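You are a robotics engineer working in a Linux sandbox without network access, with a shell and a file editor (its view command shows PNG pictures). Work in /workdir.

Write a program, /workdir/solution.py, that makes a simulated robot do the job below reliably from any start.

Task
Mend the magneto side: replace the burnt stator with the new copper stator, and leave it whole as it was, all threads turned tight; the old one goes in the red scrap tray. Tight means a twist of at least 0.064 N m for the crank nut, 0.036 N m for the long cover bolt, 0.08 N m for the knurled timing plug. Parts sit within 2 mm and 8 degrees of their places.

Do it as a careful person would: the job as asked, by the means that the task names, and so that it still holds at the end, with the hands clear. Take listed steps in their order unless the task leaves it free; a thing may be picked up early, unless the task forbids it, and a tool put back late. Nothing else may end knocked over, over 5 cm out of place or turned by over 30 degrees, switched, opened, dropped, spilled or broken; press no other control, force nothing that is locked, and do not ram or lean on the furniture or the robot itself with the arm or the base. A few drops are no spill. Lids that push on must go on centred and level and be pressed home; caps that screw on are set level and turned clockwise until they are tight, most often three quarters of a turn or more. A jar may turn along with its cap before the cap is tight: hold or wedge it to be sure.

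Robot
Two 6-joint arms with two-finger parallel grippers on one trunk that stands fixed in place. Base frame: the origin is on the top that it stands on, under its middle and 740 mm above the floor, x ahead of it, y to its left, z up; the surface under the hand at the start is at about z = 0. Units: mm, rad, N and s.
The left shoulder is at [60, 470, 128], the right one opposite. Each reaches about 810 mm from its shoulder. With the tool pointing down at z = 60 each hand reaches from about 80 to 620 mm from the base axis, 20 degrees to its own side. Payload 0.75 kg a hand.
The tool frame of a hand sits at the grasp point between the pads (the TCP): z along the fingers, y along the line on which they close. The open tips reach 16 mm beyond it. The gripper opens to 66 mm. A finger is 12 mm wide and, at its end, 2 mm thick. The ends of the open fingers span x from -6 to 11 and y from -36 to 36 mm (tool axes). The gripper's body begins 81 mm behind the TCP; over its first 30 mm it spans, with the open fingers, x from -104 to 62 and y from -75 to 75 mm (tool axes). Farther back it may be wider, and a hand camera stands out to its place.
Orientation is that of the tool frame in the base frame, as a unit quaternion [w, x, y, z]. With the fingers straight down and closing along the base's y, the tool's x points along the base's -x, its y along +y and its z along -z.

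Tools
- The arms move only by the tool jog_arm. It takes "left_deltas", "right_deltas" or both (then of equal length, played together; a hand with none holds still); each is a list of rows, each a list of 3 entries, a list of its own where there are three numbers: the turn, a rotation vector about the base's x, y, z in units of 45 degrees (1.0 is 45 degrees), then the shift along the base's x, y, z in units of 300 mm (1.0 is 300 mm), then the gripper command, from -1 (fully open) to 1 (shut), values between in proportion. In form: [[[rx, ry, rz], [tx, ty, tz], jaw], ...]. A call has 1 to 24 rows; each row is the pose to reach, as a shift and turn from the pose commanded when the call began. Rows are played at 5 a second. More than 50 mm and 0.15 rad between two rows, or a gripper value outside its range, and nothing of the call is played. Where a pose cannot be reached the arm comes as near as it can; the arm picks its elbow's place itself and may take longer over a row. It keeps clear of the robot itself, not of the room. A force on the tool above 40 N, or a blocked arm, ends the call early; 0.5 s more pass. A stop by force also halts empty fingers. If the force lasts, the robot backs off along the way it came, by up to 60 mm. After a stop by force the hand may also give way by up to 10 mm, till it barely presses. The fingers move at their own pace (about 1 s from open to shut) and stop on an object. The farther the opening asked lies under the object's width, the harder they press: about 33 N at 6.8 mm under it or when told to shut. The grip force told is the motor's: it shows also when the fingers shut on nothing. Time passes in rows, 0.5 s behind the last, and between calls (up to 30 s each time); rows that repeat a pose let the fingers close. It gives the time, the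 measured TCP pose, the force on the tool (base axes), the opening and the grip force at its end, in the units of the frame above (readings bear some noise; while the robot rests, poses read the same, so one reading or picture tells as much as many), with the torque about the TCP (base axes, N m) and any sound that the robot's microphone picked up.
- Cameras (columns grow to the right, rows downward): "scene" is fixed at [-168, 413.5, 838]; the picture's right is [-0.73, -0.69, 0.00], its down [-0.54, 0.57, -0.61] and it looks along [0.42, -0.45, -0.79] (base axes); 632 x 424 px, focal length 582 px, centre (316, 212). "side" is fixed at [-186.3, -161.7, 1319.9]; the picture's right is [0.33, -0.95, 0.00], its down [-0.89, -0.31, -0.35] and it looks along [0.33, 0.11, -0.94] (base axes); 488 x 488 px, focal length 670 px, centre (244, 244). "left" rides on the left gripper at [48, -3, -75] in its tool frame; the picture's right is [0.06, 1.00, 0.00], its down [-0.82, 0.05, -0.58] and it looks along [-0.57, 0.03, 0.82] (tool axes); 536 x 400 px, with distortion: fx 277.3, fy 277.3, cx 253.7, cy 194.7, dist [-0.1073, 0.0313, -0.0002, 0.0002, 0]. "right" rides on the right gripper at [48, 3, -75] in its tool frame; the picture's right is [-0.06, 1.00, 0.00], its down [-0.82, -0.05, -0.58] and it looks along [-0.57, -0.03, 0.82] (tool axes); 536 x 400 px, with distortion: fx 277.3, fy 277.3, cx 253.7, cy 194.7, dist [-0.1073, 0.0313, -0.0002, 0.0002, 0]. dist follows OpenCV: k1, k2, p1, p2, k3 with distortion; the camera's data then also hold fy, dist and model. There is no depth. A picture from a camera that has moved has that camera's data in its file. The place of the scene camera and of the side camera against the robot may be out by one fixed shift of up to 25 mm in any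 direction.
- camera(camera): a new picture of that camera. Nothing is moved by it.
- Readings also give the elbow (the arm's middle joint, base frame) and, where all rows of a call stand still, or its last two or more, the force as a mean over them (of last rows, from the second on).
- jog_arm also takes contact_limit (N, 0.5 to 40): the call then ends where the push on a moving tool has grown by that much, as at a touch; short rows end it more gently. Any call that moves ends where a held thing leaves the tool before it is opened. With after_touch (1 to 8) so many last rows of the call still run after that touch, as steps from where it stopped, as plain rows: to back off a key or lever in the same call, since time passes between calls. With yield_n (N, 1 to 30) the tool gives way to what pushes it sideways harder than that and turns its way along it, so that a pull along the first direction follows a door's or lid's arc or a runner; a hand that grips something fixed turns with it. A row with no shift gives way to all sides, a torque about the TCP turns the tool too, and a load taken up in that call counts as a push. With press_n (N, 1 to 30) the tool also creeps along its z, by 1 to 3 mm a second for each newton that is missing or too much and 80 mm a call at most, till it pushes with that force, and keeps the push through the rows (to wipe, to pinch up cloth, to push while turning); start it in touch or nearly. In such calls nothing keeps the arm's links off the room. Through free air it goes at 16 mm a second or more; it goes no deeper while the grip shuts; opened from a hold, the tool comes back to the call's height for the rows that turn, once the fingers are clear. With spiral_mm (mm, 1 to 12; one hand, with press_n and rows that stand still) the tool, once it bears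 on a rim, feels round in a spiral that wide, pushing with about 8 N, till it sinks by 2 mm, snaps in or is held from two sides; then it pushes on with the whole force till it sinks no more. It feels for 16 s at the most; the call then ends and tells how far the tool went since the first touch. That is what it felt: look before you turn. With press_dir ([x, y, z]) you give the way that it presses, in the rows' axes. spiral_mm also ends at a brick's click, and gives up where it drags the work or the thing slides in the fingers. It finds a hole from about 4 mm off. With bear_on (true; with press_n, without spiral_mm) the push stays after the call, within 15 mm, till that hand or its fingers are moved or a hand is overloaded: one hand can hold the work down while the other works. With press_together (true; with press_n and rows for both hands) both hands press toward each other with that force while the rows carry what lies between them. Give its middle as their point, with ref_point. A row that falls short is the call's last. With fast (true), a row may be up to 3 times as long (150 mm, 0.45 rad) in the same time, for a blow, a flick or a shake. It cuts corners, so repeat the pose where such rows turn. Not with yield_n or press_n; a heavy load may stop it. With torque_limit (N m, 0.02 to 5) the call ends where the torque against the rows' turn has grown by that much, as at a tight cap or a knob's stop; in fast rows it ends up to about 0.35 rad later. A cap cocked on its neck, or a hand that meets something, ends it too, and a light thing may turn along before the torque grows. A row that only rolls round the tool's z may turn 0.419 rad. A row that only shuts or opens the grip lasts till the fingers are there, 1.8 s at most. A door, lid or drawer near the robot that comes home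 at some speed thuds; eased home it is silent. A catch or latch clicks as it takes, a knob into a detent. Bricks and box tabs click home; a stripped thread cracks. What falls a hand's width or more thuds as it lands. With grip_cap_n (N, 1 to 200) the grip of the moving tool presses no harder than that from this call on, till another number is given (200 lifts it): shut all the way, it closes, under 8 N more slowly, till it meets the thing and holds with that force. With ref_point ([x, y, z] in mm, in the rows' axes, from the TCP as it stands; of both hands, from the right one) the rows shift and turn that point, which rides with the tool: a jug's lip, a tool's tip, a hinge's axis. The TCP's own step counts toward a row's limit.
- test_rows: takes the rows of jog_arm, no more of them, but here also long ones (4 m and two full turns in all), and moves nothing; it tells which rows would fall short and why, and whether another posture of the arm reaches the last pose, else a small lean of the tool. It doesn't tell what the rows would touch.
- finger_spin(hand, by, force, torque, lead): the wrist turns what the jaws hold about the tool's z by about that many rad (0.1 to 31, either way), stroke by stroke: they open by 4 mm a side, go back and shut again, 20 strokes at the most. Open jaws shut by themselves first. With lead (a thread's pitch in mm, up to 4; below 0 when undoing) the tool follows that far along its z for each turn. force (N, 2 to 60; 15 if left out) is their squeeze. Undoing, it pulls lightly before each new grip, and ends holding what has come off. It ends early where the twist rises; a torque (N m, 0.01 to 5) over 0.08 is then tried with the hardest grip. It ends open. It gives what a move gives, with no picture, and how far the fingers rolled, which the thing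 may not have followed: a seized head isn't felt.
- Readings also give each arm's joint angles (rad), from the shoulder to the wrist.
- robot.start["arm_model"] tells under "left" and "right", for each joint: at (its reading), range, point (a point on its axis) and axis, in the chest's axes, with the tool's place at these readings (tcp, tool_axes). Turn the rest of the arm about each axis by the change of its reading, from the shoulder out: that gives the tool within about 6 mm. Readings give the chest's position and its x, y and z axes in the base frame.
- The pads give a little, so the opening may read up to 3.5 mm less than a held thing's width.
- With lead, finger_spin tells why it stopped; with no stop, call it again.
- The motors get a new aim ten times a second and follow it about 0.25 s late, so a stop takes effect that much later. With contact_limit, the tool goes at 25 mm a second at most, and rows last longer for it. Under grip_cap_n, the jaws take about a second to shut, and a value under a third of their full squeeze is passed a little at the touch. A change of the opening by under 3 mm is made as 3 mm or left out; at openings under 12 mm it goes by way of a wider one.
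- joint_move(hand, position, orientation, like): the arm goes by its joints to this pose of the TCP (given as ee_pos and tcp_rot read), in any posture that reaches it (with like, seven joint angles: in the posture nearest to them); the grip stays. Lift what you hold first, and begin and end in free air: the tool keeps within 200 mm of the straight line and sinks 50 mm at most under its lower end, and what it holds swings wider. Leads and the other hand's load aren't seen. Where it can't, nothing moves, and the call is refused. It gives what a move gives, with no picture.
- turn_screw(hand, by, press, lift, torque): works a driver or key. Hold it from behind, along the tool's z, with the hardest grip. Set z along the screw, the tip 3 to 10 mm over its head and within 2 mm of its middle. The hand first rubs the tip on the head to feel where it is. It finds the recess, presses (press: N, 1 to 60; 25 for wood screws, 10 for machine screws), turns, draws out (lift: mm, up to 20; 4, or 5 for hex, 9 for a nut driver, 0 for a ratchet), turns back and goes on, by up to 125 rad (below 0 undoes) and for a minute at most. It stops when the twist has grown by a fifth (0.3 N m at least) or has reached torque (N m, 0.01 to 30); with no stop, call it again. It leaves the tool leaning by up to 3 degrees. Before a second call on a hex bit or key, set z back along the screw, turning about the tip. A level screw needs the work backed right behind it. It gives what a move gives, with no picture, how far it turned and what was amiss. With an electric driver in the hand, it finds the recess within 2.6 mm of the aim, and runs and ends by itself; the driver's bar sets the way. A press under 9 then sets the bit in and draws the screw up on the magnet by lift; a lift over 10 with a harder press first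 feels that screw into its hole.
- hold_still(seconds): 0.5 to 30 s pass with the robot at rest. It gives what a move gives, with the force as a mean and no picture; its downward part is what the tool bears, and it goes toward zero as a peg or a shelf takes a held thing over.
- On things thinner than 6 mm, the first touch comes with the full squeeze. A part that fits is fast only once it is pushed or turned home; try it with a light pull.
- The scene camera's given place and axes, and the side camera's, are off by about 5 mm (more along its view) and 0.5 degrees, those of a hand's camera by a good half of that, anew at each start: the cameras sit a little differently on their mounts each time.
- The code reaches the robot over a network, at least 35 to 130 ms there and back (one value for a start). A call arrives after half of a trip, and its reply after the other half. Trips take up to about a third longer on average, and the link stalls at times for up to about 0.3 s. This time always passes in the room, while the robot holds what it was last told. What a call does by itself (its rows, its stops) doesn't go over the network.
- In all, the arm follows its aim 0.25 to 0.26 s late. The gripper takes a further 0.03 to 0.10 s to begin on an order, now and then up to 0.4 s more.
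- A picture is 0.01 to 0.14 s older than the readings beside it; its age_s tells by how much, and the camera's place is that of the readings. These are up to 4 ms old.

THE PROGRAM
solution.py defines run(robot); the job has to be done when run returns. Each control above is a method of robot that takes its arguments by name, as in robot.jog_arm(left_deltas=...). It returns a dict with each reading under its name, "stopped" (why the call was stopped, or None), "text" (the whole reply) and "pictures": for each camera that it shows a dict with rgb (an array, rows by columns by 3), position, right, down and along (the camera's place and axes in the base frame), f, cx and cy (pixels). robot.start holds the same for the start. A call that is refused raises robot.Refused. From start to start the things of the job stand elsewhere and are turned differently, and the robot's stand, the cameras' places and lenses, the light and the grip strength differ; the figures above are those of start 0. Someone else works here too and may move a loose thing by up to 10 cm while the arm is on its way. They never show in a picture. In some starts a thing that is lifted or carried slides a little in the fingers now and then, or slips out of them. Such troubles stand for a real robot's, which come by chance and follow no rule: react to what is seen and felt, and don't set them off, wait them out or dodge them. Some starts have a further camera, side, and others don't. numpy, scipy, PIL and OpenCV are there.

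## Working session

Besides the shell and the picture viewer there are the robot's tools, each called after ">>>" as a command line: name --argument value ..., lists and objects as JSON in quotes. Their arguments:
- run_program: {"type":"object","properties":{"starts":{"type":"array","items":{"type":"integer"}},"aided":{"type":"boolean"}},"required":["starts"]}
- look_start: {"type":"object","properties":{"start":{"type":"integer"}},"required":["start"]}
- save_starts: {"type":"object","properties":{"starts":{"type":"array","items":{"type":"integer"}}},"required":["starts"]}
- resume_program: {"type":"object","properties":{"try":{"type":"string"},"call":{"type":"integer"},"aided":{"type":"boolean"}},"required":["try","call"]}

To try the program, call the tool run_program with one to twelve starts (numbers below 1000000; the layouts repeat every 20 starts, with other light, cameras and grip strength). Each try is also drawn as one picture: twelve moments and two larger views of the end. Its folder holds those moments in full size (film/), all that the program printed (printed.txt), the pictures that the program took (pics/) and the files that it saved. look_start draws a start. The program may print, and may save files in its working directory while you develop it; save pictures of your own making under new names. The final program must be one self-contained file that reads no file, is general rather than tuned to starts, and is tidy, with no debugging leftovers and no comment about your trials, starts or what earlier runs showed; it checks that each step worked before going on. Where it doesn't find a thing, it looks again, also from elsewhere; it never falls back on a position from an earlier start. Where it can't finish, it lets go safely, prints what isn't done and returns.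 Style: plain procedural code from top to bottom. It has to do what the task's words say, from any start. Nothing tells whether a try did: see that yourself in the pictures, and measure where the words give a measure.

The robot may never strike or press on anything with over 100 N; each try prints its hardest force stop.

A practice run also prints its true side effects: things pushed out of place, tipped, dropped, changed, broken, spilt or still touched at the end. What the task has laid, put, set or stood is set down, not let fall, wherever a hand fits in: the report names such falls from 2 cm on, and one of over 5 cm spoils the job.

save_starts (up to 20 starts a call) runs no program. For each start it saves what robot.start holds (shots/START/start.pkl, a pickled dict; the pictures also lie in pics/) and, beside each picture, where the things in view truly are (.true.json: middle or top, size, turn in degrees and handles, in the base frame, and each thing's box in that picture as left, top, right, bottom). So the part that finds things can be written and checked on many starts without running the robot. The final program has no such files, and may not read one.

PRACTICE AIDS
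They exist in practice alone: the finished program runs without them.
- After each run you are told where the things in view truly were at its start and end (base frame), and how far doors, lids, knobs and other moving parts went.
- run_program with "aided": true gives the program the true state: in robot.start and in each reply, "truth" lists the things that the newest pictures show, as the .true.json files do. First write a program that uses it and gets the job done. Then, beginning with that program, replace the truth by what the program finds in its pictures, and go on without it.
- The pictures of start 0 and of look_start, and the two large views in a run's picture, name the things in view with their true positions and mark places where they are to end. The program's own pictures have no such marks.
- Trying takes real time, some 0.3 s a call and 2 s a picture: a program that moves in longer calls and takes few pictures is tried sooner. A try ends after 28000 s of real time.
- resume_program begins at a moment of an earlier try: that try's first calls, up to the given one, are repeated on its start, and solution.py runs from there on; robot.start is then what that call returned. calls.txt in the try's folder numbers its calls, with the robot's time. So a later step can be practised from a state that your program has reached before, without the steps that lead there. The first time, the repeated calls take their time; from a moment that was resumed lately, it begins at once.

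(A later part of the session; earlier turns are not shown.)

View /tmp/m0.png

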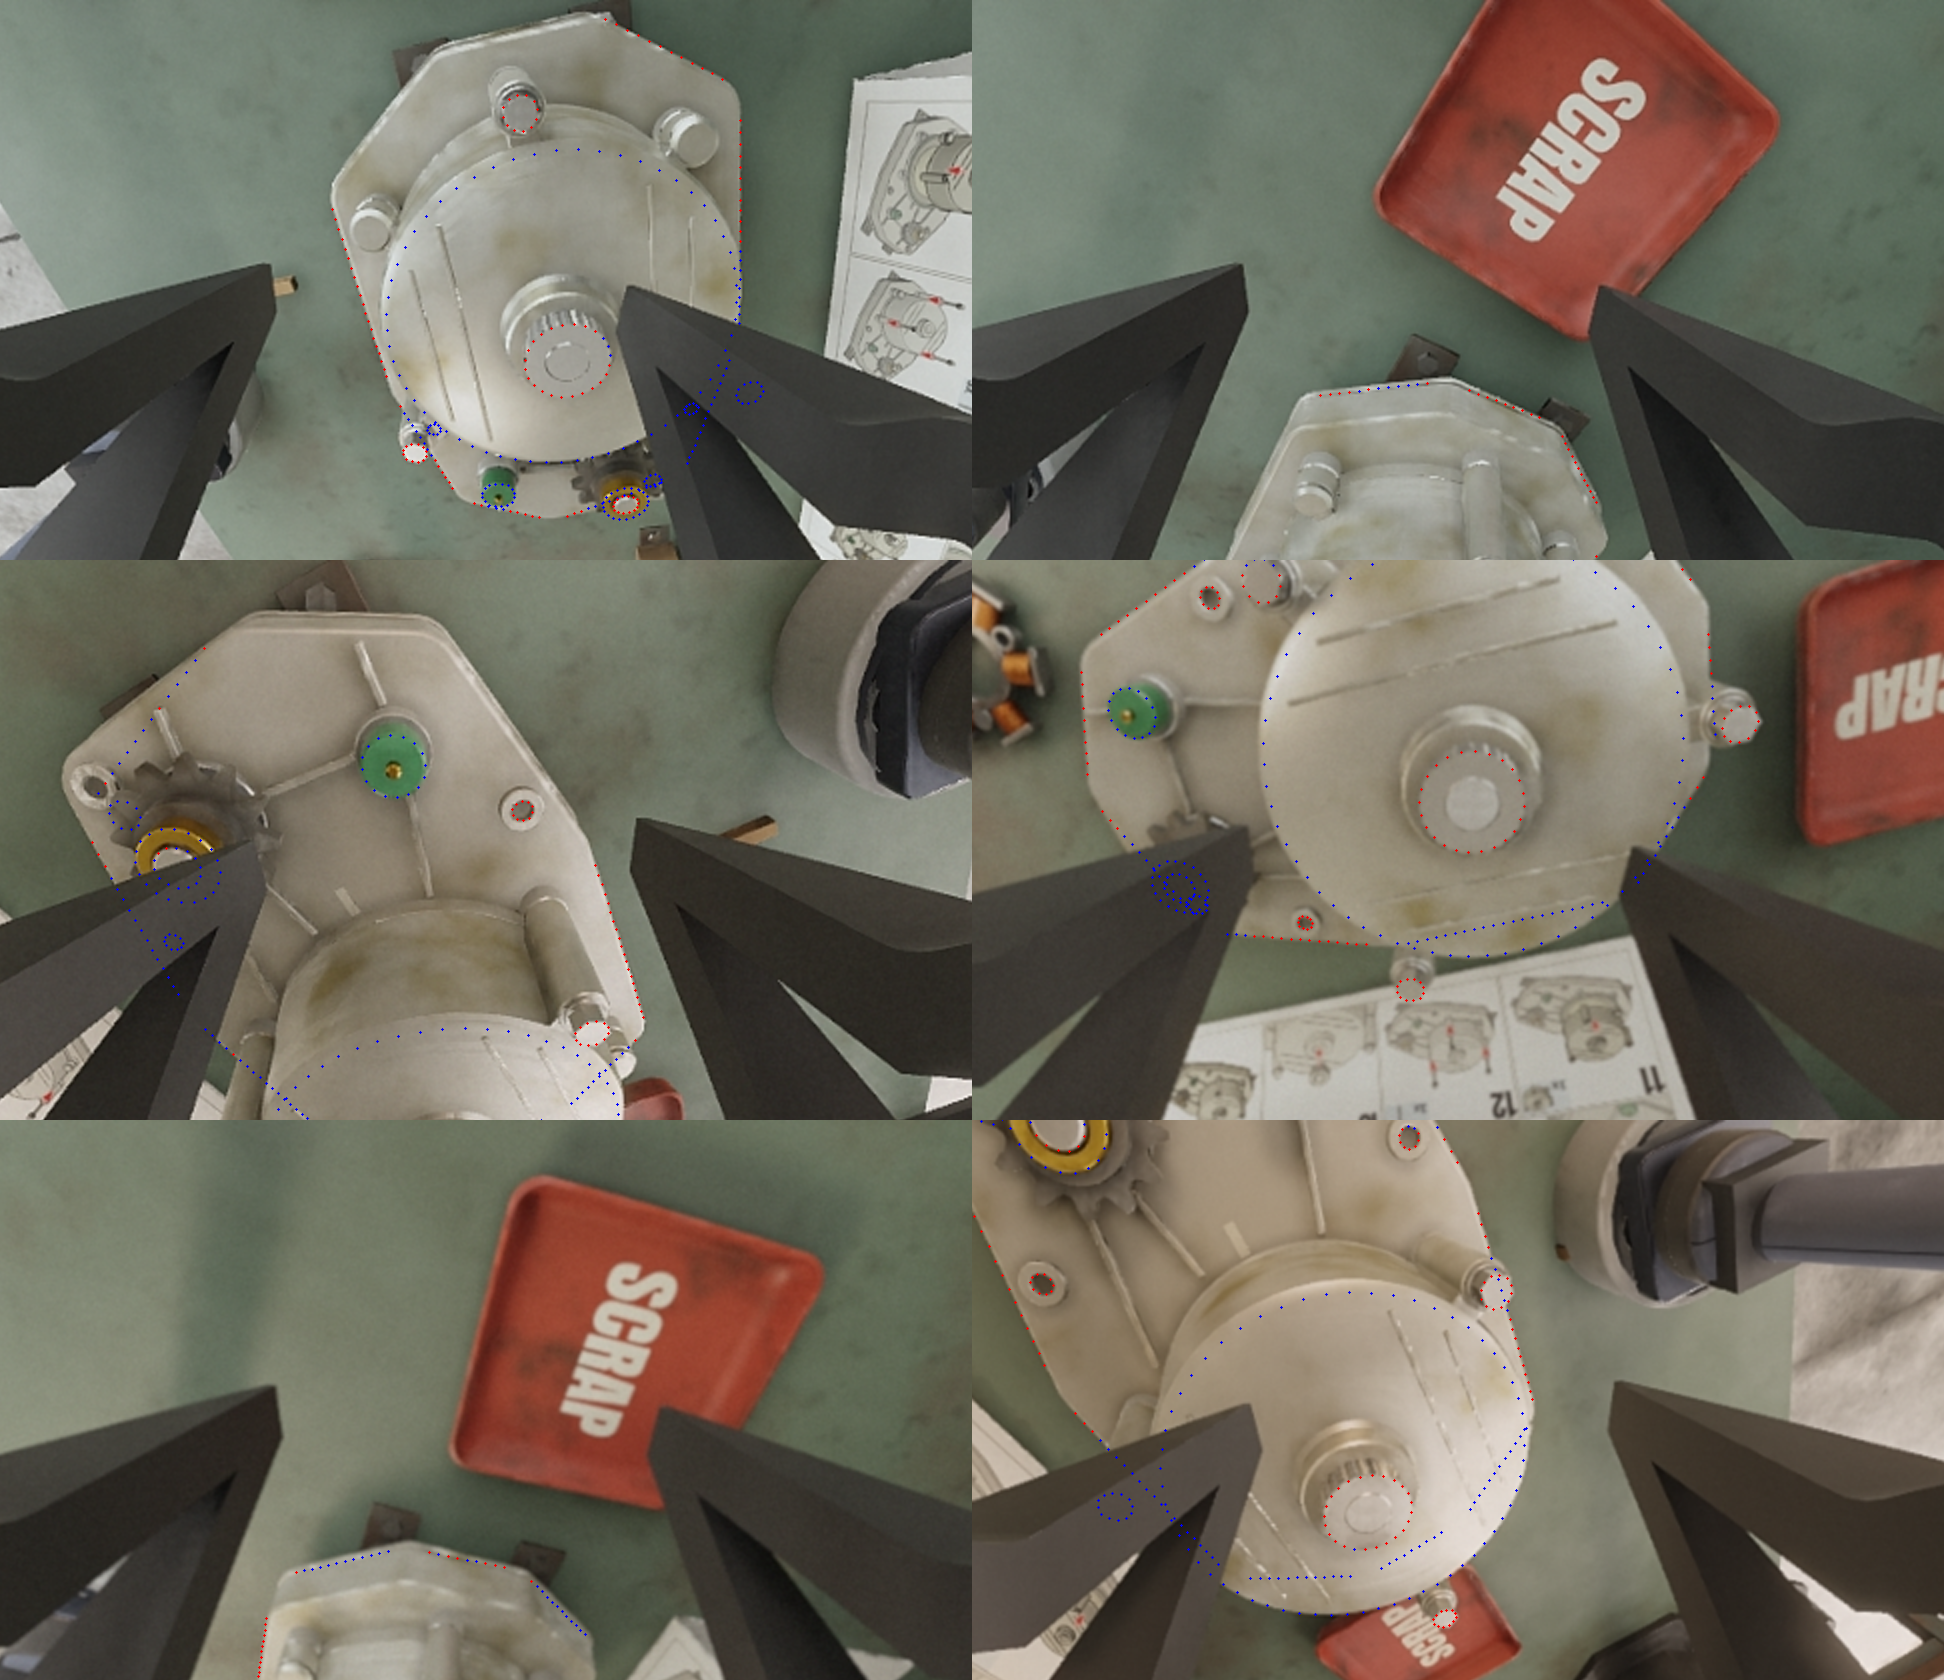

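```bash
cd /workdir; ls -la . dev runs; cat dev/base0.py
```

```text
.:
total 40
drwxr-xr-x  8 agent agent 4096 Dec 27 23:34 .
drwxr-xr-x 22 root  root  4096 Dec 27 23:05 ..
drwx------  3 agent agent 4096 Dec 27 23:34 .config
drwxr-xr-x  2 agent agent 4096 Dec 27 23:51 dev
drwxr-xr-x  2 agent agent 4096 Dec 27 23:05 pics
drwxr-xr-x  7 agent agent 4096 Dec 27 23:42 runs
drwxr-xr-x 22 agent agent 4096 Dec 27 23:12 shots
-rw-r--r--  1 agent agent 7243 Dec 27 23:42 solution.py
drwxr-xr-x  3 agent agent 4096 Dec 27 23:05 start0

dev:
total 76
drwxr-xr-x 2 agent agent  4096 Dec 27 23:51 .
drwxr-xr-x 8 agent agent  4096 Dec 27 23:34 ..
-rw-r--r-- 1 agent agent  6038 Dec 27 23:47 base0.py
-rw-r--r-- 1 agent agent  5526 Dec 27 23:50 fitcase.py
-rw-r--r-- 1 agent agent   654 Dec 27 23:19 mont.py
-rw-r--r-- 1 agent agent 36585 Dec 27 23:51 reg1.pkl
-rw-r--r-- 1 agent agent  7808 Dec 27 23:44 sfm.py
-rw-r--r-- 1 agent agent  3937 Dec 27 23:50 vis0.py

runs:
total 28
drwxr-xr-x 7 agent agent 4096 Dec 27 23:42 .
drwxr-xr-x 8 agent agent 4096 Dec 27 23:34 ..
drwxr-xr-x 4 agent agent 4096 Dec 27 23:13 002_start8
drwxr-xr-x 4 agent agent 4096 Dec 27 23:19 003_start8
drwxr-xr-x 4 agent agent 4096 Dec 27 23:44 004_start10
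drwxr-xr-x 4 agent agent 4096 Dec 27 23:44 004_start16
drwxr-xr-x 4 agent agent 4096 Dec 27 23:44 004_start2
import numpy as np, cv2, pickle, time, os
from scipy.spatial.transform import Rotation as Rot
np.set_printoptions(precision=2, suppress=True, linewidth=160)
S = {}
def q2R(q): return Rot.from_quat([q[1], q[2], q[3], q[0]]).as_matrix()
def rv(v): return Rot.from_rotvec(v).as_matrix()
def logR(R): return Rot.from_matrix(R).as_rotvec()
DOWN = np.diag([-1., 1., -1.])
def Rz(d): return rv([0, 0, np.radians(d)])
def Ry(d): return rv([0, np.radians(d), 0])
def Rx(d): return rv([np.radians(d), 0, 0])
def init(robot):
    S['robot'] = robot; S['r'] = robot.start; S['jaw'] = {'left': -1., 'right': -1.}; S['log'] = []
def pose(h):
    r = S['r']; return np.array(r[h + '_ee_pos'], float), q2R(r[h + '_tcp_rot'])
def call(name, **k):
    r = getattr(S['robot'], name)(**k)
    if 'left_ee_pos' in r: S['r'] = r
    S['log'].append((name, k, {a: b for a, b in r.items() if a != 'pictures'}))
    return r
def jog(h, dp, w=(0, 0, 0), jaw=None, step=40., astep=0.13, hold=0, **k):
    dp = np.array(dp, float); w = np.array(w, float)
    if jaw is not None: S['jaw'][h] = jaw
    n = int(max(1, np.ceil(np.linalg.norm(dp) / step), np.ceil(np.linalg.norm(w) / astep)))
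    done = 0
    while done < n:
        m = min(n - done, 24 - hold)
        rows = [[list(w * (i + 1) / n / (np.pi / 4)), list(dp * (i + 1) / n / 300), S['jaw'][h]] for i in range(m)]
        done += m
        if done == n: rows += [rows[-1]] * hold
        r = call('jog_arm', **{h + '_deltas': rows}, **k)
        if r['stopped']: print('STOP', r['stopped']); break
    return r
def goto(h, p, R, n=1, **k):
    for i in range(n):
        p0, R0 = pose(h)
        r = jog(h, np.array(p) - p0, logR(R @ R0.T), **k)
    return r
def snap(cam, tag):
    r = call('camera', camera=cam)
    pic = r['pictures'][cam]
    d = dict(pic); d['read'] = {a: b for a, b in S['r'].items() if a not in ('pictures', 'text', 'arm_model')}
    d['truth'] = r.get('truth')
    pickle.dump(d, open(tag + '.pkl', 'wb'))
    cv2.imwrite(tag + '.png', pic['rgb'][:, :, ::-1])
    return d
def dump(): pickle.dump(S['log'], open('log.pkl', 'wb'))
JI = [0, 1, 3, 4, 5, 6]
def qread(h, r=None): return np.array((r or S['r'])[h + '_joint angles'], float)[JI]
def model(start, h):
    m = start['arm_model'][h]
    ax = np.array(m['axis'])[JI]; ax /= np.linalg.norm(ax, axis=1)[:, None]
    u, _, vt = np.linalg.svd(np.array(m['tool_axes']).T)
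    c = np.array([0, 0, 128.])
    return dict(at=np.array(m['at'])[JI], pt=np.array(m['point'])[JI] + c, ax=ax, p=np.array(m['tcp']) + c, R=u @ vt, rng=np.array(m['range'])[JI])
def fk(M, q, jac=False):
    R = np.eye(3); t = np.zeros(3); A = []; P = []
    for i in range(6):
        A.append(R @ M['ax'][i]); P.append(R @ M['pt'][i] + t)
        Ri = rv(M['ax'][i] * (q[i] - M['at'][i]))
        t = t + R @ (M['pt'][i] - Ri @ M['pt'][i]); R = R @ Ri
    p = R @ M['p'] + t; Rt = R @ M['R']
    if not jac: return p, Rt
    A = np.array(A); P = np.array(P)
    return p, Rt, np.vstack([np.cross(A, p - P).T, A.T])
def ik(M, p, R, q):
    q = np.array(q, float)
    for i in range(60):
        p0, R0, J = fk(M, q, True)
        e = np.r_[(p - p0) / 300, logR(R @ R0.T)]
        if np.abs(e).max() < 1e-6: break
        J = J.copy(); J[:3] /= 300
        d = np.linalg.solve(J.T @ J + 1e-6 * np.eye(6), J.T @ e)
        q += d * min(1, 0.3 / np.abs(d).max())
    return q
def setup(robot):
    init(robot)
    S['M'] = {h: model(robot.start, h) for h in ('left', 'right')}
    S['qc'] = {h: qread(h) for h in ('left', 'right')}
    pickle.dump({k: v for k, v in robot.start.items()}, open('start.pkl', 'wb'))
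def R2q(R):
    x, y, z, w = Rot.from_matrix(R).as_quat(); return [w, x, y, z]
def jmove(h, p, R):
    q = ik(S['M'][h], np.array(p, float), R, qread(h))
    r = call('joint_move', hand=h, position=list(map(float, p)), orientation=R2q(R), like=[q[0], q[1], 0, q[2], q[3], q[4], q[5]])
    S['qc'][h] = q; S['log'][-1][2]['qc'] = {a: b.copy() for a, b in S['qc'].items()}
    return r
def qrows(h, qs, jaw=None, **k):
    M = S['M'][h]
    if jaw is not None: S['jaw'][h] = jaw
    p0, R0 = fk(M, S['qc'][h]); rows = []
    for q in qs:
        p, R = fk(M, q)
        rows.append([list(logR(R @ R0.T) / (np.pi / 4)), list((p - p0) / 300), S['jaw'][h]])
    r = call('jog_arm', **{h + '_deltas': rows}, **k)
    if r['stopped']: print('STOP', r['stopped'])
    S['qc'][h] = np.array(qs[-1]); S['log'][-1][2]['qc'] = {a: b.copy() for a, b in S['qc'].items()}
    return r
def cmove(h, p, R, step=40., astep=0.13, **k):
    M = S['M'][h]; p0, R0 = fk(M, S['qc'][h]); p = np.array(p, float); w = logR(R @ R0.T)
    n = int(max(1, np.ceil(np.linalg.norm(p - p0) / step), np.ceil(np.linalg.norm(w) / astep)))
    qs = []; q = S['qc'][h]
    for i in range(1, n + 1):
        q = ik(M, p0 + (p - p0) * i / n, rv(w * i / n) @ R0, q); qs.append(q)
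    for i in range(0, n, 20):
        r = qrows(h, qs[i:i + 20], **k)
        if r['stopped']: break
    return r
_snap = snap
def snap(cam, tag):
    r = call('camera', camera=cam)
    pic = r['pictures'][cam]
    d = dict(pic); d['read'] = {a: b for a, b in S['r'].items() if a not in ('pictures', 'text', 'arm_model')}
    d['truth'] = r.get('truth'); d['qc'] = {a: b.copy() for a, b in S['qc'].items()}; d['cam'] = cam
    pickle.dump(d, open(tag + '.pkl', 'wb'))
    cv2.imwrite(tag + '.png', pic['rgb'][:, :, ::-1])
    return d
SH = {'left': np.array([60, 470.]), 'right': np.array([60, -470.])}
def radial(h, p):
    d = np.array(p[:2]) - SH[h]; return np.degrees(np.arctan2(d[1], d[0]))
def tr(name, r=None): return [t for t in (r or S['r'])['truth'] if t['name'] == name]
def gauss(res, x, iters=8, c=None, eps=1e-6):
    x = np.array(x, float)
    for it in range(iters):
        r = res(x); J = np.array([(res(x + eps * e) - r) / eps for e in np.eye(len(x))]).T
        w = np.ones(len(r)) if c is None or it < 2 else 1 / (1 + (r / c) ** 2)
        H = J.T @ (J * w[:, None]); x -= np.linalg.solve(H + 1e-9 * np.eye(len(x)), J.T @ (w * r))
    return x, np.linalg.inv(H + 1e-9 * np.eye(len(x)))
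```

```bash
cd /workdir; cat dev/vis0.py; cat dev/fitcase.py; cat dev/mont.py; cat shots/0/pics/000_scene.true.json | head -100
```

```text
__name__ = 'x'
exec(open('/workdir/dev/sfm.py').read())
def proj(d, R, t, P):
    Q = (np.atleast_2d(P) - t) @ R; x = Q[:, :2] / Q[:, 2:]
    k = d.get('dist', np.zeros(5)); r2 = (x ** 2).sum(1, keepdims=True)
    xy = x[:, :1] * x[:, 1:]
    x = x * (1 + k[0] * r2 + k[1] * r2 * r2) + 2 * xy * [k[2], k[3]] + (r2 + 2 * x * x) * [k[3], k[2]]
    return x * [d['f'], d.get('fy', d['f'])] + [d['cx'], d['cy']]
def samp(im, uv):
    sh = uv.shape[:-1]; m = uv.reshape(-1, 2).astype(np.float32); n = len(m); W = 1000
    m = np.pad(m, ((0, -n % W), (0, 0))).reshape(-1, W, 2)
    o = cv2.remap(im, m, None, cv2.INTER_CUBIC if im.dtype != np.uint8 or im.ndim == 3 else cv2.INTER_NEAREST, borderMode=cv2.BORDER_CONSTANT)
    return o.reshape((-1,) + im.shape[2:])[:n].reshape(sh + im.shape[2:])
def rect(d, R, t, z, box, s, im=None):
    xs = np.arange(box[0], box[1], 1 / s); ys = np.arange(box[3], box[2], -1 / s)
    X, Y = np.meshgrid(xs, ys); P = np.stack([X, Y, X * 0 + z], -1)
    return samp(d['rgb'][:, :, ::-1].copy() if im is None else im, proj(d, R, t, P.reshape(-1, 3)).reshape(X.shape + (2,)))
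def grid(im, box, s, step=10):
    im = im.copy()
    for x in np.arange(np.ceil(box[0] / step) * step, box[1], step):
        u = int(round((x - box[0]) * s))
        for y in np.arange(np.ceil(box[2] / step) * step, box[3], step):
            v = int(round((box[3] - y) * s)); cv2.circle(im, (u, v), 1, (0, 0, 255), -1)
        if round(x / step) % 2 == 0: cv2.putText(im, '%g' % x, (u - 10, 12), 0, 0.4, (0, 255, 255), 1)
    for y in np.arange(np.ceil(box[2] / step) * step, box[3], step):
        if round(y / step) % 2 == 0: cv2.putText(im, '%g' % y, (0, int((box[3] - y) * s) + 4), 0, 0.4, (0, 255, 255), 1)
    return im
def circ(c, r, n=40, a0=0, a1=360):
    a = np.radians(np.linspace(a0, a1, n, endpoint=False)); return np.c_[c[0] + r * np.cos(a), c[1] + r * np.sin(a), c[2] + 0 * a]
CH = np.array([[.35, .5, .15], [1.6, -1.6, 0], [.5, .5, -1.]])
def prep(d, sig=0.7):
    g = np.sqrt(d['rgb'].astype(np.float32) / 255) if 0 else d['rgb'].astype(np.float32) / 255
    g = cv2.GaussianBlur(g, (0, 0), sig)
    return (g @ CH.T.astype(np.float32))
def find_edges(d, im, mask, R, t, P, N, sign, reach, thr=0.008):
    uv = proj(d, R, t, P); T = np.cross([0, 0, 1.], N) if N.shape[1] == 3 else N[:, 3:]
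    tv = proj(d, R, t, P + 0.1 * T) - uv; tv /= np.linalg.norm(tv, axis=1)[:, None]
    n = tv[:, ::-1] * [1, -1]; n *= np.sign(((proj(d, R, t, P + 0.1 * N[:, :3]) - uv) * n).sum(1))[:, None]
    s = np.arange(-reach - 1, reach + 1.01, 0.5)
    pts = uv[:, None, None] + s[None, :, None, None] * n[:, None, None] + np.array([-1.2, 0, 1.2])[None, None, :, None] * tv[:, None, None]
    pr = samp(im, pts).mean(2); g = pr[:, 2:] - pr[:, :-2]; s = s[1:-1]
    m = np.linalg.norm(g, axis=2); sg = np.einsum('nsc,nc->ns', g, sign)
    has = np.abs(sign).sum(1) > 0
    m = np.where(has[:, None], np.maximum(0, -sg), m)
    pk = (m[:, 1:-1] > m[:, :-2]) & (m[:, 1:-1] >= m[:, 2:])
    sc = pk * m[:, 1:-1] / (1 + (s[1:-1] / reach) ** 2)
    k = sc.argmax(1) + 1; i = np.arange(len(P)); a, b, c = m[i, k - 1], m[i, k], m[i, k + 1]
    off = s[k] + 0.25 * (a - c) / np.minimum(a - 2 * b + c, -1e-9)
    H, W = im.shape[:2]; e = uv + off[:, None] * n
    ok = (sc.max(1) > 0) & (b > thr) & (e[:, 0] > 4) & (e[:, 0] < W - 5) & (e[:, 1] > 4) & (e[:, 1] < H - 5) & (samp(mask, e) == 0) & (samp(mask, uv) == 0) & (((P - t) @ R)[:, 2] > 30)
    Q = (P - t) @ R; ok &= np.hypot(Q[:, 0], Q[:, 1]) < 1.6 * Q[:, 2]
    return e, n, ok, b
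def hidden(P, t, cyl):
    h = np.zeros(len(P), bool)
    for (x, y, r, z0, z1) in cyl:
        dz = t[2] - P[:, 2]; a = np.clip((z0 - P[:, 2]) / dz, 0, 1); b = np.clip((z1 - P[:, 2]) / dz, 0, 1)
        D = t[:2] - P[:, :2]; o = P[:, :2] - [x, y]
        s = np.clip(-(o * D).sum(1) / (D * D).sum(1), a, b)
        h |= (P[:, 2] < z1 - 2) & (np.linalg.norm(o + s[:, None] * D, axis=1) < r)
    return h
exec(open('/workdir/dev/vis0.py').read())
reg=pickle.load(open('/tmp/reg0.pkl','rb'))
BOLT=[80*np.array([np.cos(a),np.sin(a)]) for a in np.radians([92,212,332])]
P0=dict(poly=[-90,57,-91,-58,-72,-140,-20,-168,60,-163,92,-62,91,62,35,100,-30,100],zs=[52,28],cov=[66,117],plug=[14.7,139],bolt=[5.3,124],sw=[-45,-125,9.5,73],col=[25,-132,12.5,86],shaft=[6.5,88],
        h1=[-74,-84,3.3,55],h2=[69,-97,3.3,55],h3=[50,-150,3.3,55],bp=list(np.ravel(BOLT)))
keys=list(P0); x0=np.concatenate([np.array(P0[k],float) for k in keys]); idx=np.cumsum([0]+[len(P0[k]) for k in keys])
def unpack(x): return {k:x[idx[i]:idx[i+1]] for i,k in enumerate(keys)}
def build(x,t,m0):
    m=unpack(x); P=[];N=[];Sg=[];nm=[]
    def add(p,n,s,name): P.append(p);N.append(n);Sg.append(np.tile(s,(len(p),1)));nm.extend([name]*len(p))
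    V=m['poly'].reshape(-1,2); V0=m0['poly'].reshape(-1,2)
    for i in range(9):
        a,b=V[i],V[(i+1)%9]; a0,b0=V0[i],V0[(i+1)%9]; L=np.linalg.norm(b0-a0); n=np.array([b0[1]-a0[1],a0[0]-b0[0]])/L
        s=np.arange(9,L-9,5)/L; face=(t[:2]-a0)@n
        if -8<face<25: continue
        add(np.c_[a+s[:,None]*(b-a),s*0+m['zs'][int(face>0)]],np.tile(np.r_[n,0],(len(s),1)),[0.3,1,0],'bot' if face>0 else 'top')
    def ring(c,r,n,s,name): p=circ([0,0,0],1,n); add(p*r+c,p,s,name)
    ring([0,0,m['cov'][1]],m['cov'][0],60,[0,0,0],'cov'); ring([0,0,m['plug'][1]],m['plug'][0],24,[0,0,0],'plug')
    for b in m['bp'].reshape(3,2): ring([*b,m['bolt'][1]],m['bolt'][0],12,[0,0,0],'bolt')
    ring(m['sw'][[0,1,3]],m['sw'][2],16,[0,-1,0],'sw'); ring(m['col'][[0,1,3]],m['col'][2],20,[0,0,1],'col'); ring([*m['col'][:2],m['shaft'][1]],m['shaft'][0],14,[0.3,0,-1],'shaft')
    for k in('h1','h2','h3'): ring(m[k][[0,1,3]],m[k][2],10,[-1,0,0],k)
    return np.vstack(P),np.vstack(N),np.vstack(Sg).astype(float),np.array(nm)
CYL=[(0,0,70,52,117),(0,0,22,117,128),(0,0,16,128,139),(25,-132,28,62,72),(25,-132,14,62,88),(-45,-125,11,52,75)]+[(*b,9,52,124) for b in BOLT]+[(-70,42,10,52,75),(66,50,10,52,75)]
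views=[]
for si,(s,(files,Rs,ts,X,n,TP)) in enumerate(reg.items()):
    ds=[pickle.load(open(f,'rb')) for f in files]
    masks={c:fingermask([d for d in ds if d['cam']==c]) for c in('left','right')}
    for k,d in enumerate(ds):
        if n[k]>60 and not ('/a0' in files[k] and k%12): views.append((si,d,prep(d),masks[d['cam']],Rs[k],ts[k],files[k]))
def tf(y,R,t): g=rv(y[:3]); return g@R,(g@(t-[0,0,80]))*(1+y[6])+[0,0,80]+y[3:6]
Y=np.zeros((4,7)); x=x0.copy()
# coarse shift per data set
for si in range(4):
    best=[]
    for dx in range(-12,13,2):
        for dy in range(-12,13,2):
          for dz in (-3,0,3,6):
            sc=0
            for v in [v for v in views if v[0]==si][::4]:
                t=v[5]+[dx,dy,dz]
                if (si,id(v)) not in CACHE: P,N,Sg,nm=build(x,v[5],unpack(x)); k=np.isin(nm,['top','bot','sw','col'])&~hidden(P,v[5],CYL); CACHE[si,id(v)]=P[k],N[k],Sg[k]
                P,N,Sg=CACHE[si,id(v)]
                a=proj(v[1],v[4],t,P-1.5*N); b=proj(v[1],v[4],t,P+1.5*N)
                sc+=np.clip(((samp(v[2],a)-samp(v[2],b))*Sg).sum(1),-.08,.08).sum()
            best.append((sc,dx,dy,dz))
    print(max(best)); Y[si,3:6]=max(best)[1:]
for reach in (6,5,4,3,3,2,2,2):
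    m0=unpack(x.copy()); A=[]
    for v in views:
        R,t=tf(Y[v[0]],v[4],v[5]); P,N,Sg,nm=build(x,t,m0)
        e,n,ok,b=find_edges(v[1],v[2],v[3],R,t,P,N,Sg,reach); ok&=~hidden(P,t,CYL)
        far=((P-t)[:,:2]*N[:,:2]).sum(1)/np.linalg.norm(P-t,axis=1)
        ok&=~(np.isin(nm,['sw','col','cov'])&(far<-0.05))
        A.append((t,e,n,ok,nm))
    nx=len(x); H=np.zeros((nx+28,nx+28)); g=np.zeros(nx+28); allr=[];alln=[]
    for v,(t0,e,n,ok,nm) in zip(views,A):
        if ok.sum()<5: continue
        si=v[0]; P=build(x,t0,m0)[0][ok]
        def f(P,y): R,t=tf(y,v[4],v[5]); return ((proj(v[1],R,t,P)-e[ok])*n[ok]).sum(1)
        r=f(P,Y[si]); J=np.zeros((len(r),nx+28))
        for i in range(nx): xx=x.copy(); xx[i]+=1e-3; J[:,i]=(f(build(xx,t0,m0)[0][ok],Y[si])-r)/1e-3
        for i in range(7): y=Y[si].copy(); y[i]+=1e-5; J[:,nx+7*si+i]=(f(P,y)-r)/1e-5
        w=1/(1+(r/(reach/5))**2); H+=J.T@(J*w[:,None]); g+=J.T@(w*r); allr+=list(r); alln+=list(nm[ok])
    sd=np.full(nx,5.)
    for k,ii in (('plug',[1]),('bolt',[1]),('sw',[0,1]),('col',[0,1,3]),('bp',range(6))): sd[idx[keys.index(k)]+np.array(ii)]=0.03
    H[:nx,:nx]+=np.diag(1/sd**2); g[:nx]+=(x-x0)/sd**2
    dx=-np.linalg.solve(H,g); x+=dx[:nx]; Y+=dx[nx:].reshape(4,7)
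    allr=np.array(allr); alln=np.array(alln)
    print(reach,{str(k):(int((alln==k).sum()),round(float(np.median(np.abs(allr[alln==k]))),2)) for k in sorted(set(alln))},flush=True)
for k,v in unpack(x).items(): print(k,v)
print(np.degrees(Y[:,:3]),Y[:,3:6],Y[:,6]*100)
out={}
for si,(s,(files,Rs,ts,X,n,TP)) in enumerate(reg.items()):
    T=[tf(Y[si],R,t) for R,t in zip(Rs,ts)]; TP=np.array([tf(Y[si],np.eye(3),p)[1] for p in TP]); print('table z',np.median(TP[:,2]))
    out[s]=(files,np.array([a for a,b in T]),np.array([b for a,b in T]),n)
pickle.dump(out,open('/workdir/dev/reg1.pkl','wb'))
ims=[]
for v,(t0,e,n,ok,nm) in list(zip(views,A))[3::17][:6]:
    im=cv2.resize(v[1]['rgb'][:,:,::-1],None,fx=2,fy=2,interpolation=cv2.INTER_CUBIC); R,t=tf(Y[v[0]],v[4],v[5])
    for p,o in zip(proj(v[1],R,t,build(x,t0,m0)[0]),ok):
        if np.abs(p).max()<2000: cv2.circle(im,tuple(np.round(p*2+.5).astype(int)),1,(0,0,255) if o else (255,0,0),-1)
    ims.append(im[:560,50:-50])
cv2.imwrite('/tmp/m0.png',np.vstack([np.hstack(ims[i:i+2]) for i in(0,2,4)]))
import sys, cv2, numpy as np
out, cols, sc = sys.argv[1], int(sys.argv[2]), float(sys.argv[3])
fs = sys.argv[4:]
ims = []
for f in fs:
    im = cv2.imread(f); im = cv2.resize(im, None, fx=sc, fy=sc, interpolation=cv2.INTER_CUBIC if sc > 1 else cv2.INTER_AREA)
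    cv2.putText(im, f.split('/')[-1][:-4], (4, 16), 0, 0.55, (0, 255, 255), 2); ims.append(im)
H = max(i.shape[0] for i in ims); W = max(i.shape[1] for i in ims)
ims = [np.pad(i, ((0, H - i.shape[0]), (0, W - i.shape[1]), (0, 0))) for i in ims]
while len(ims) % cols: ims.append(np.zeros_like(ims[0]))
cv2.imwrite(out, np.vstack([np.hstack(ims[i:i + cols]) for i in range(0, len(ims), cols)]))
{"time_s": 0.0, "things": [{"name": "small sprocket", "centre": [270.0, -72.0, 69.0], "size": [54.0, 54.0, 14.0], "yaw": -90.0, "tilt": 0, "foot_top_z": [62.0, 77.0], "box": [310, 169, 342, 195]}, {"name": "domed magneto cover", "centre": [244.0, 69.0, 94.0], "size": [160.0, 158.0, 68.0], "yaw": -90.0, "tilt": 0, "foot_top_z": [60.0, 128.0], "box": [223, 176, 337, 285]}, {"name": "neutral switch", "centre": [200.0, -65.0, 64.0], "size": [20.0, 20.0, 28.0], "yaw": -90.0, "tilt": 0, "foot_top_z": [50.0, 78.0], "box": [348, 199, 360, 212]}, {"name": "copper stator", "centre": [178.0, -263.0, 8.0], "size": [79.0, 79.0, 15.0], "yaw": -18.0, "tilt": 0, "foot_top_z": [0.0, 15.0], "box": [410, 153, 454, 188]}, {"name": "sprocket collar", "centre": [270.0, -72.0, 81.0], "size": [25.0, 25.0, 9.0], "yaw": -90.0, "tilt": 0, "foot_top_z": [77.0, 86.0], "box": [318, 168, 333, 183]}, {"name": "long cover bolt", "centre": [316.0, 23.0, 88.0], "size": [14.0, 14.0, 73.0], "yaw": -90.0, "tilt": 0, "foot_top_z": [51.0, 124.0], "box": [260, 173, 269, 182]}, {"name": "long cover bolt", "centre": [242.0, 140.0, 88.0], "size": [14.0, 14.0, 73.0], "yaw": -90.0, "tilt": 0, "foot_top_z": [51.0, 124.0], "box": [236, 243, 245, 254]}, {"name": "long cover bolt", "centre": [177.0, 18.0, 88.0], "size": [14.0, 14.0, 73.0], "yaw": -90.0, "tilt": 0, "foot_top_z": [51.0, 124.0], "box": [326, 219, 335, 229]}, {"name": "knurled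 timing plug", "centre": [245.0, 60.0, 130.0], "size": [30.0, 30.0, 18.0], "yaw": -90.0, "tilt": 0, "foot_top_z": [121.0, 139.0], "box": [268, 199, 288, 220]}, {"name": "mag scrap", "top": [314.0, 249.0, 4.0], "size": [111.0, 111.0], "yaw": -108.0}, {"name": "red scrap tray", "centre": [314.0, 249.0, 11.0], "size": [125.0, 125.0, 22.0], "yaw": -108.0, "tilt": 0, "foot_top_z": [0.0, 22.0], "box": [115, 257, 214, 351]}, {"name": "leaflet", "centre": [530.0, -85.0, 133.0], "size": [420.0, 193.0, 265.0], "yaw": -80.0, "tilt": 0, "foot_top_z": [0.0, 265.0], "box": [134, 0, 331, 223]}]}
```

View /workdir/start0/pics/000_scene.png

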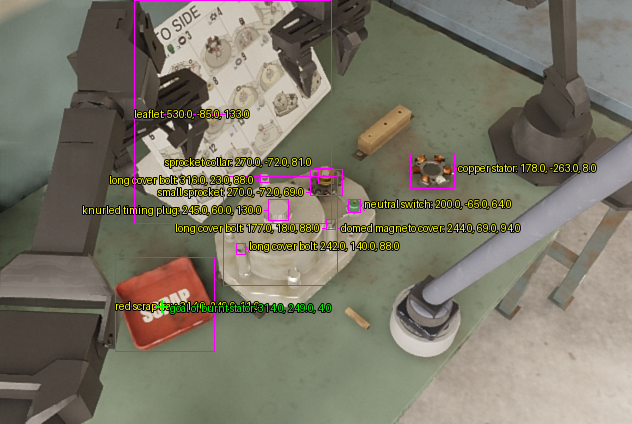

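```bash
cd /workdir; ls runs/003_start8 | head -150 | tr '\n' ' '; ls /tmp/*.pkl; cat solution.py | tail -40; python3 dev/mont.py /tmp/m.png 3 1 runs/004_start2/l00{0,3,6,9}.png runs/004_start2/r01{2,5}.png
```

```text
a000.pkl a000.png a001.pkl a001.png a002.pkl a002.png a003.pkl a003.png a004.pkl a004.png a005.pkl a005.png a006.pkl a006.png a007.pkl a007.png a008.pkl a008.png a009.pkl a009.png a010.pkl a010.png a011.pkl a011.png a012.pkl a012.png a013.pkl a013.png a014.pkl a014.png a015.pkl a015.png a016.pkl a016.png a017.pkl a017.png a018.pkl a018.png a019.pkl a019.png a020.pkl a020.png a021.pkl a021.png a022.pkl a022.png a023.pkl a023.png a024.pkl a024.png a025.pkl a025.png a026.pkl a026.png a027.pkl a027.png a028.pkl a028.png a029.pkl a029.png a030.pkl a030.png a031.pkl a031.png a032.pkl a032.png a033.pkl a033.png a034.pkl a034.png a035.pkl a035.png a036.pkl a036.png a037.pkl a037.png a038.pkl a038.png a039.pkl a039.png a040.pkl a040.png a041.pkl a041.png a042.pkl a042.png a043.pkl a043.png a044.pkl a044.png a045.pkl a045.png a046.pkl a046.png a047.pkl a047.png a048.pkl a048.png a049.pkl a049.png a050.pkl a050.png a051.pkl a051.png a052.pkl a052.png a053.pkl a053.png a054.pkl a054.png a055.pkl a055.png a056.pkl a056.png a057.pkl a057.png a058.pkl a058.png a059.pkl a059.png a060.pkl a060.png a061.pkl a061.png a062.pkl a062.png a063.pkl a063.png a064.pkl a064.png a065.pkl a065.png b000.pkl b000.png b001.pkl b001.png b002.pkl b002.png b003.pkl b003.png b004.pkl b004.png b005.pkl b005.png b006.pkl b006.png b007.pkl b007.png b008.pkl b008.png /tmp/reg0.pkl
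/tmp/s10.pkl
/tmp/s16.pkl
/tmp/s2.pkl
/tmp/s3.pkl
    n = int(max(1, np.ceil(np.linalg.norm(p - p0) / step), np.ceil(np.linalg.norm(w) / astep)))
    qs = []; q = S['qc'][h]
    for i in range(1, n + 1):
        q = ik(M, p0 + (p - p0) * i / n, rv(w * i / n) @ R0, q); qs.append(q)
    for i in range(0, n, 20):
        r = qrows(h, qs[i:i + 20], **k)
        if r['stopped']: break
    return r
_snap = snap
def snap(cam, tag):
    r = call('camera', camera=cam)
    pic = r['pictures'][cam]
    d = dict(pic); d['read'] = {a: b for a, b in S['r'].items() if a not in ('pictures', 'text', 'arm_model')}
    d['truth'] = r.get('truth'); d['qc'] = {a: b.copy() for a, b in S['qc'].items()}; d['cam'] = cam
    pickle.dump(d, open(tag + '.pkl', 'wb'))
    cv2.imwrite(tag + '.png', pic['rgb'][:, :, ::-1])
    return d
SH = {'left': np.array([60, 470.]), 'right': np.array([60, -470.])}
def radial(h, p):
    d = np.array(p[:2]) - SH[h]; return np.degrees(np.arctan2(d[1], d[0]))
def tr(name, r=None): return [t for t in (r or S['r'])['truth'] if t['name'] == name]
def run(robot):
    setup(robot)
    E = np.array(tr('knurled timing plug')[0]['centre']) * [1, 1, 0]
    park = {'left': [250, 380, 280], 'right': [250, -380, 280]}
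    for h in park: jmove(h, park[h], DOWN)
    for h in ('left', 'right'):
        n = 0; sg = 1 if h == 'left' else -1
        u = np.r_[E[:2] - SH[h], 0]; D = np.linalg.norm(u); u /= D; v = np.cross([0, 0, 1], u) * sg
        back = max(0, D - 500)
        for (a, b, z, yaw, t1, t2) in [(-120, 0, 230, 0, 0, 0), (-60, 0, 230, 0, 0, 0), (-60, 0, 230, 40, 0, 0), (-60, 0, 230, -40, 0, 0), (-20, 0, 220, -80, 0, 0), (-20, 0, 220, 80, 0, 0), (0, 0, 220, 120, 0, 0), (0, 0, 220, 60, 0, 0), (0, 0, 220, 0, 0, 0), (0, 0, 220, -60, 0, 0), (0, 0, 220, -120, 0, 0),
                                 (-30, 50, 200, -40, 0, 0), (-30, -50, 200, 40, 0, 0), (-80, -50, 180, 30, 0, 0), (-80, 50, 180, -30, 0, 0), (-80, 0, 170, 0, 0, 0), (-80, 0, 220, 0, 15, 0), (-60, 0, 220, 0, -15, 0), (-60, 0, 220, 0, 0, 15), (-60, 0, 220, 0, 0, -15),
                                 (-60, 0, 300, 0, 0, 0), (-160, 0, 280, 0, 0, 0), (-200, 0, 180, 0, 0, 0), (-200, 0, 110, 0, 0, 0), (-200, 80, 150, -20, 0, 0), (-250, 40, 170, -10, 0, 0), (-250, 40, 90, -10, 0, 0)]:
            p = E + u * (a - back * (a > -100)) + v * b + [0, 0, z]
            R = rv(np.radians(t1) * np.cross([0, 0, 1], u) + np.radians(t2) * u) @ Rz(radial(h, p) + sg * yaw) @ DOWN
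            r = cmove(h, p, R)
            print(h, p, yaw, np.round((qread(h) - S['qc'][h]) * 1000), qread(h), r[h + '_force'], r[h + '_moment'])
            snap(h, f'{h[0]}{n:03d}'); n += 1
        cmove(h, park[h], DOWN)
    dump()
```

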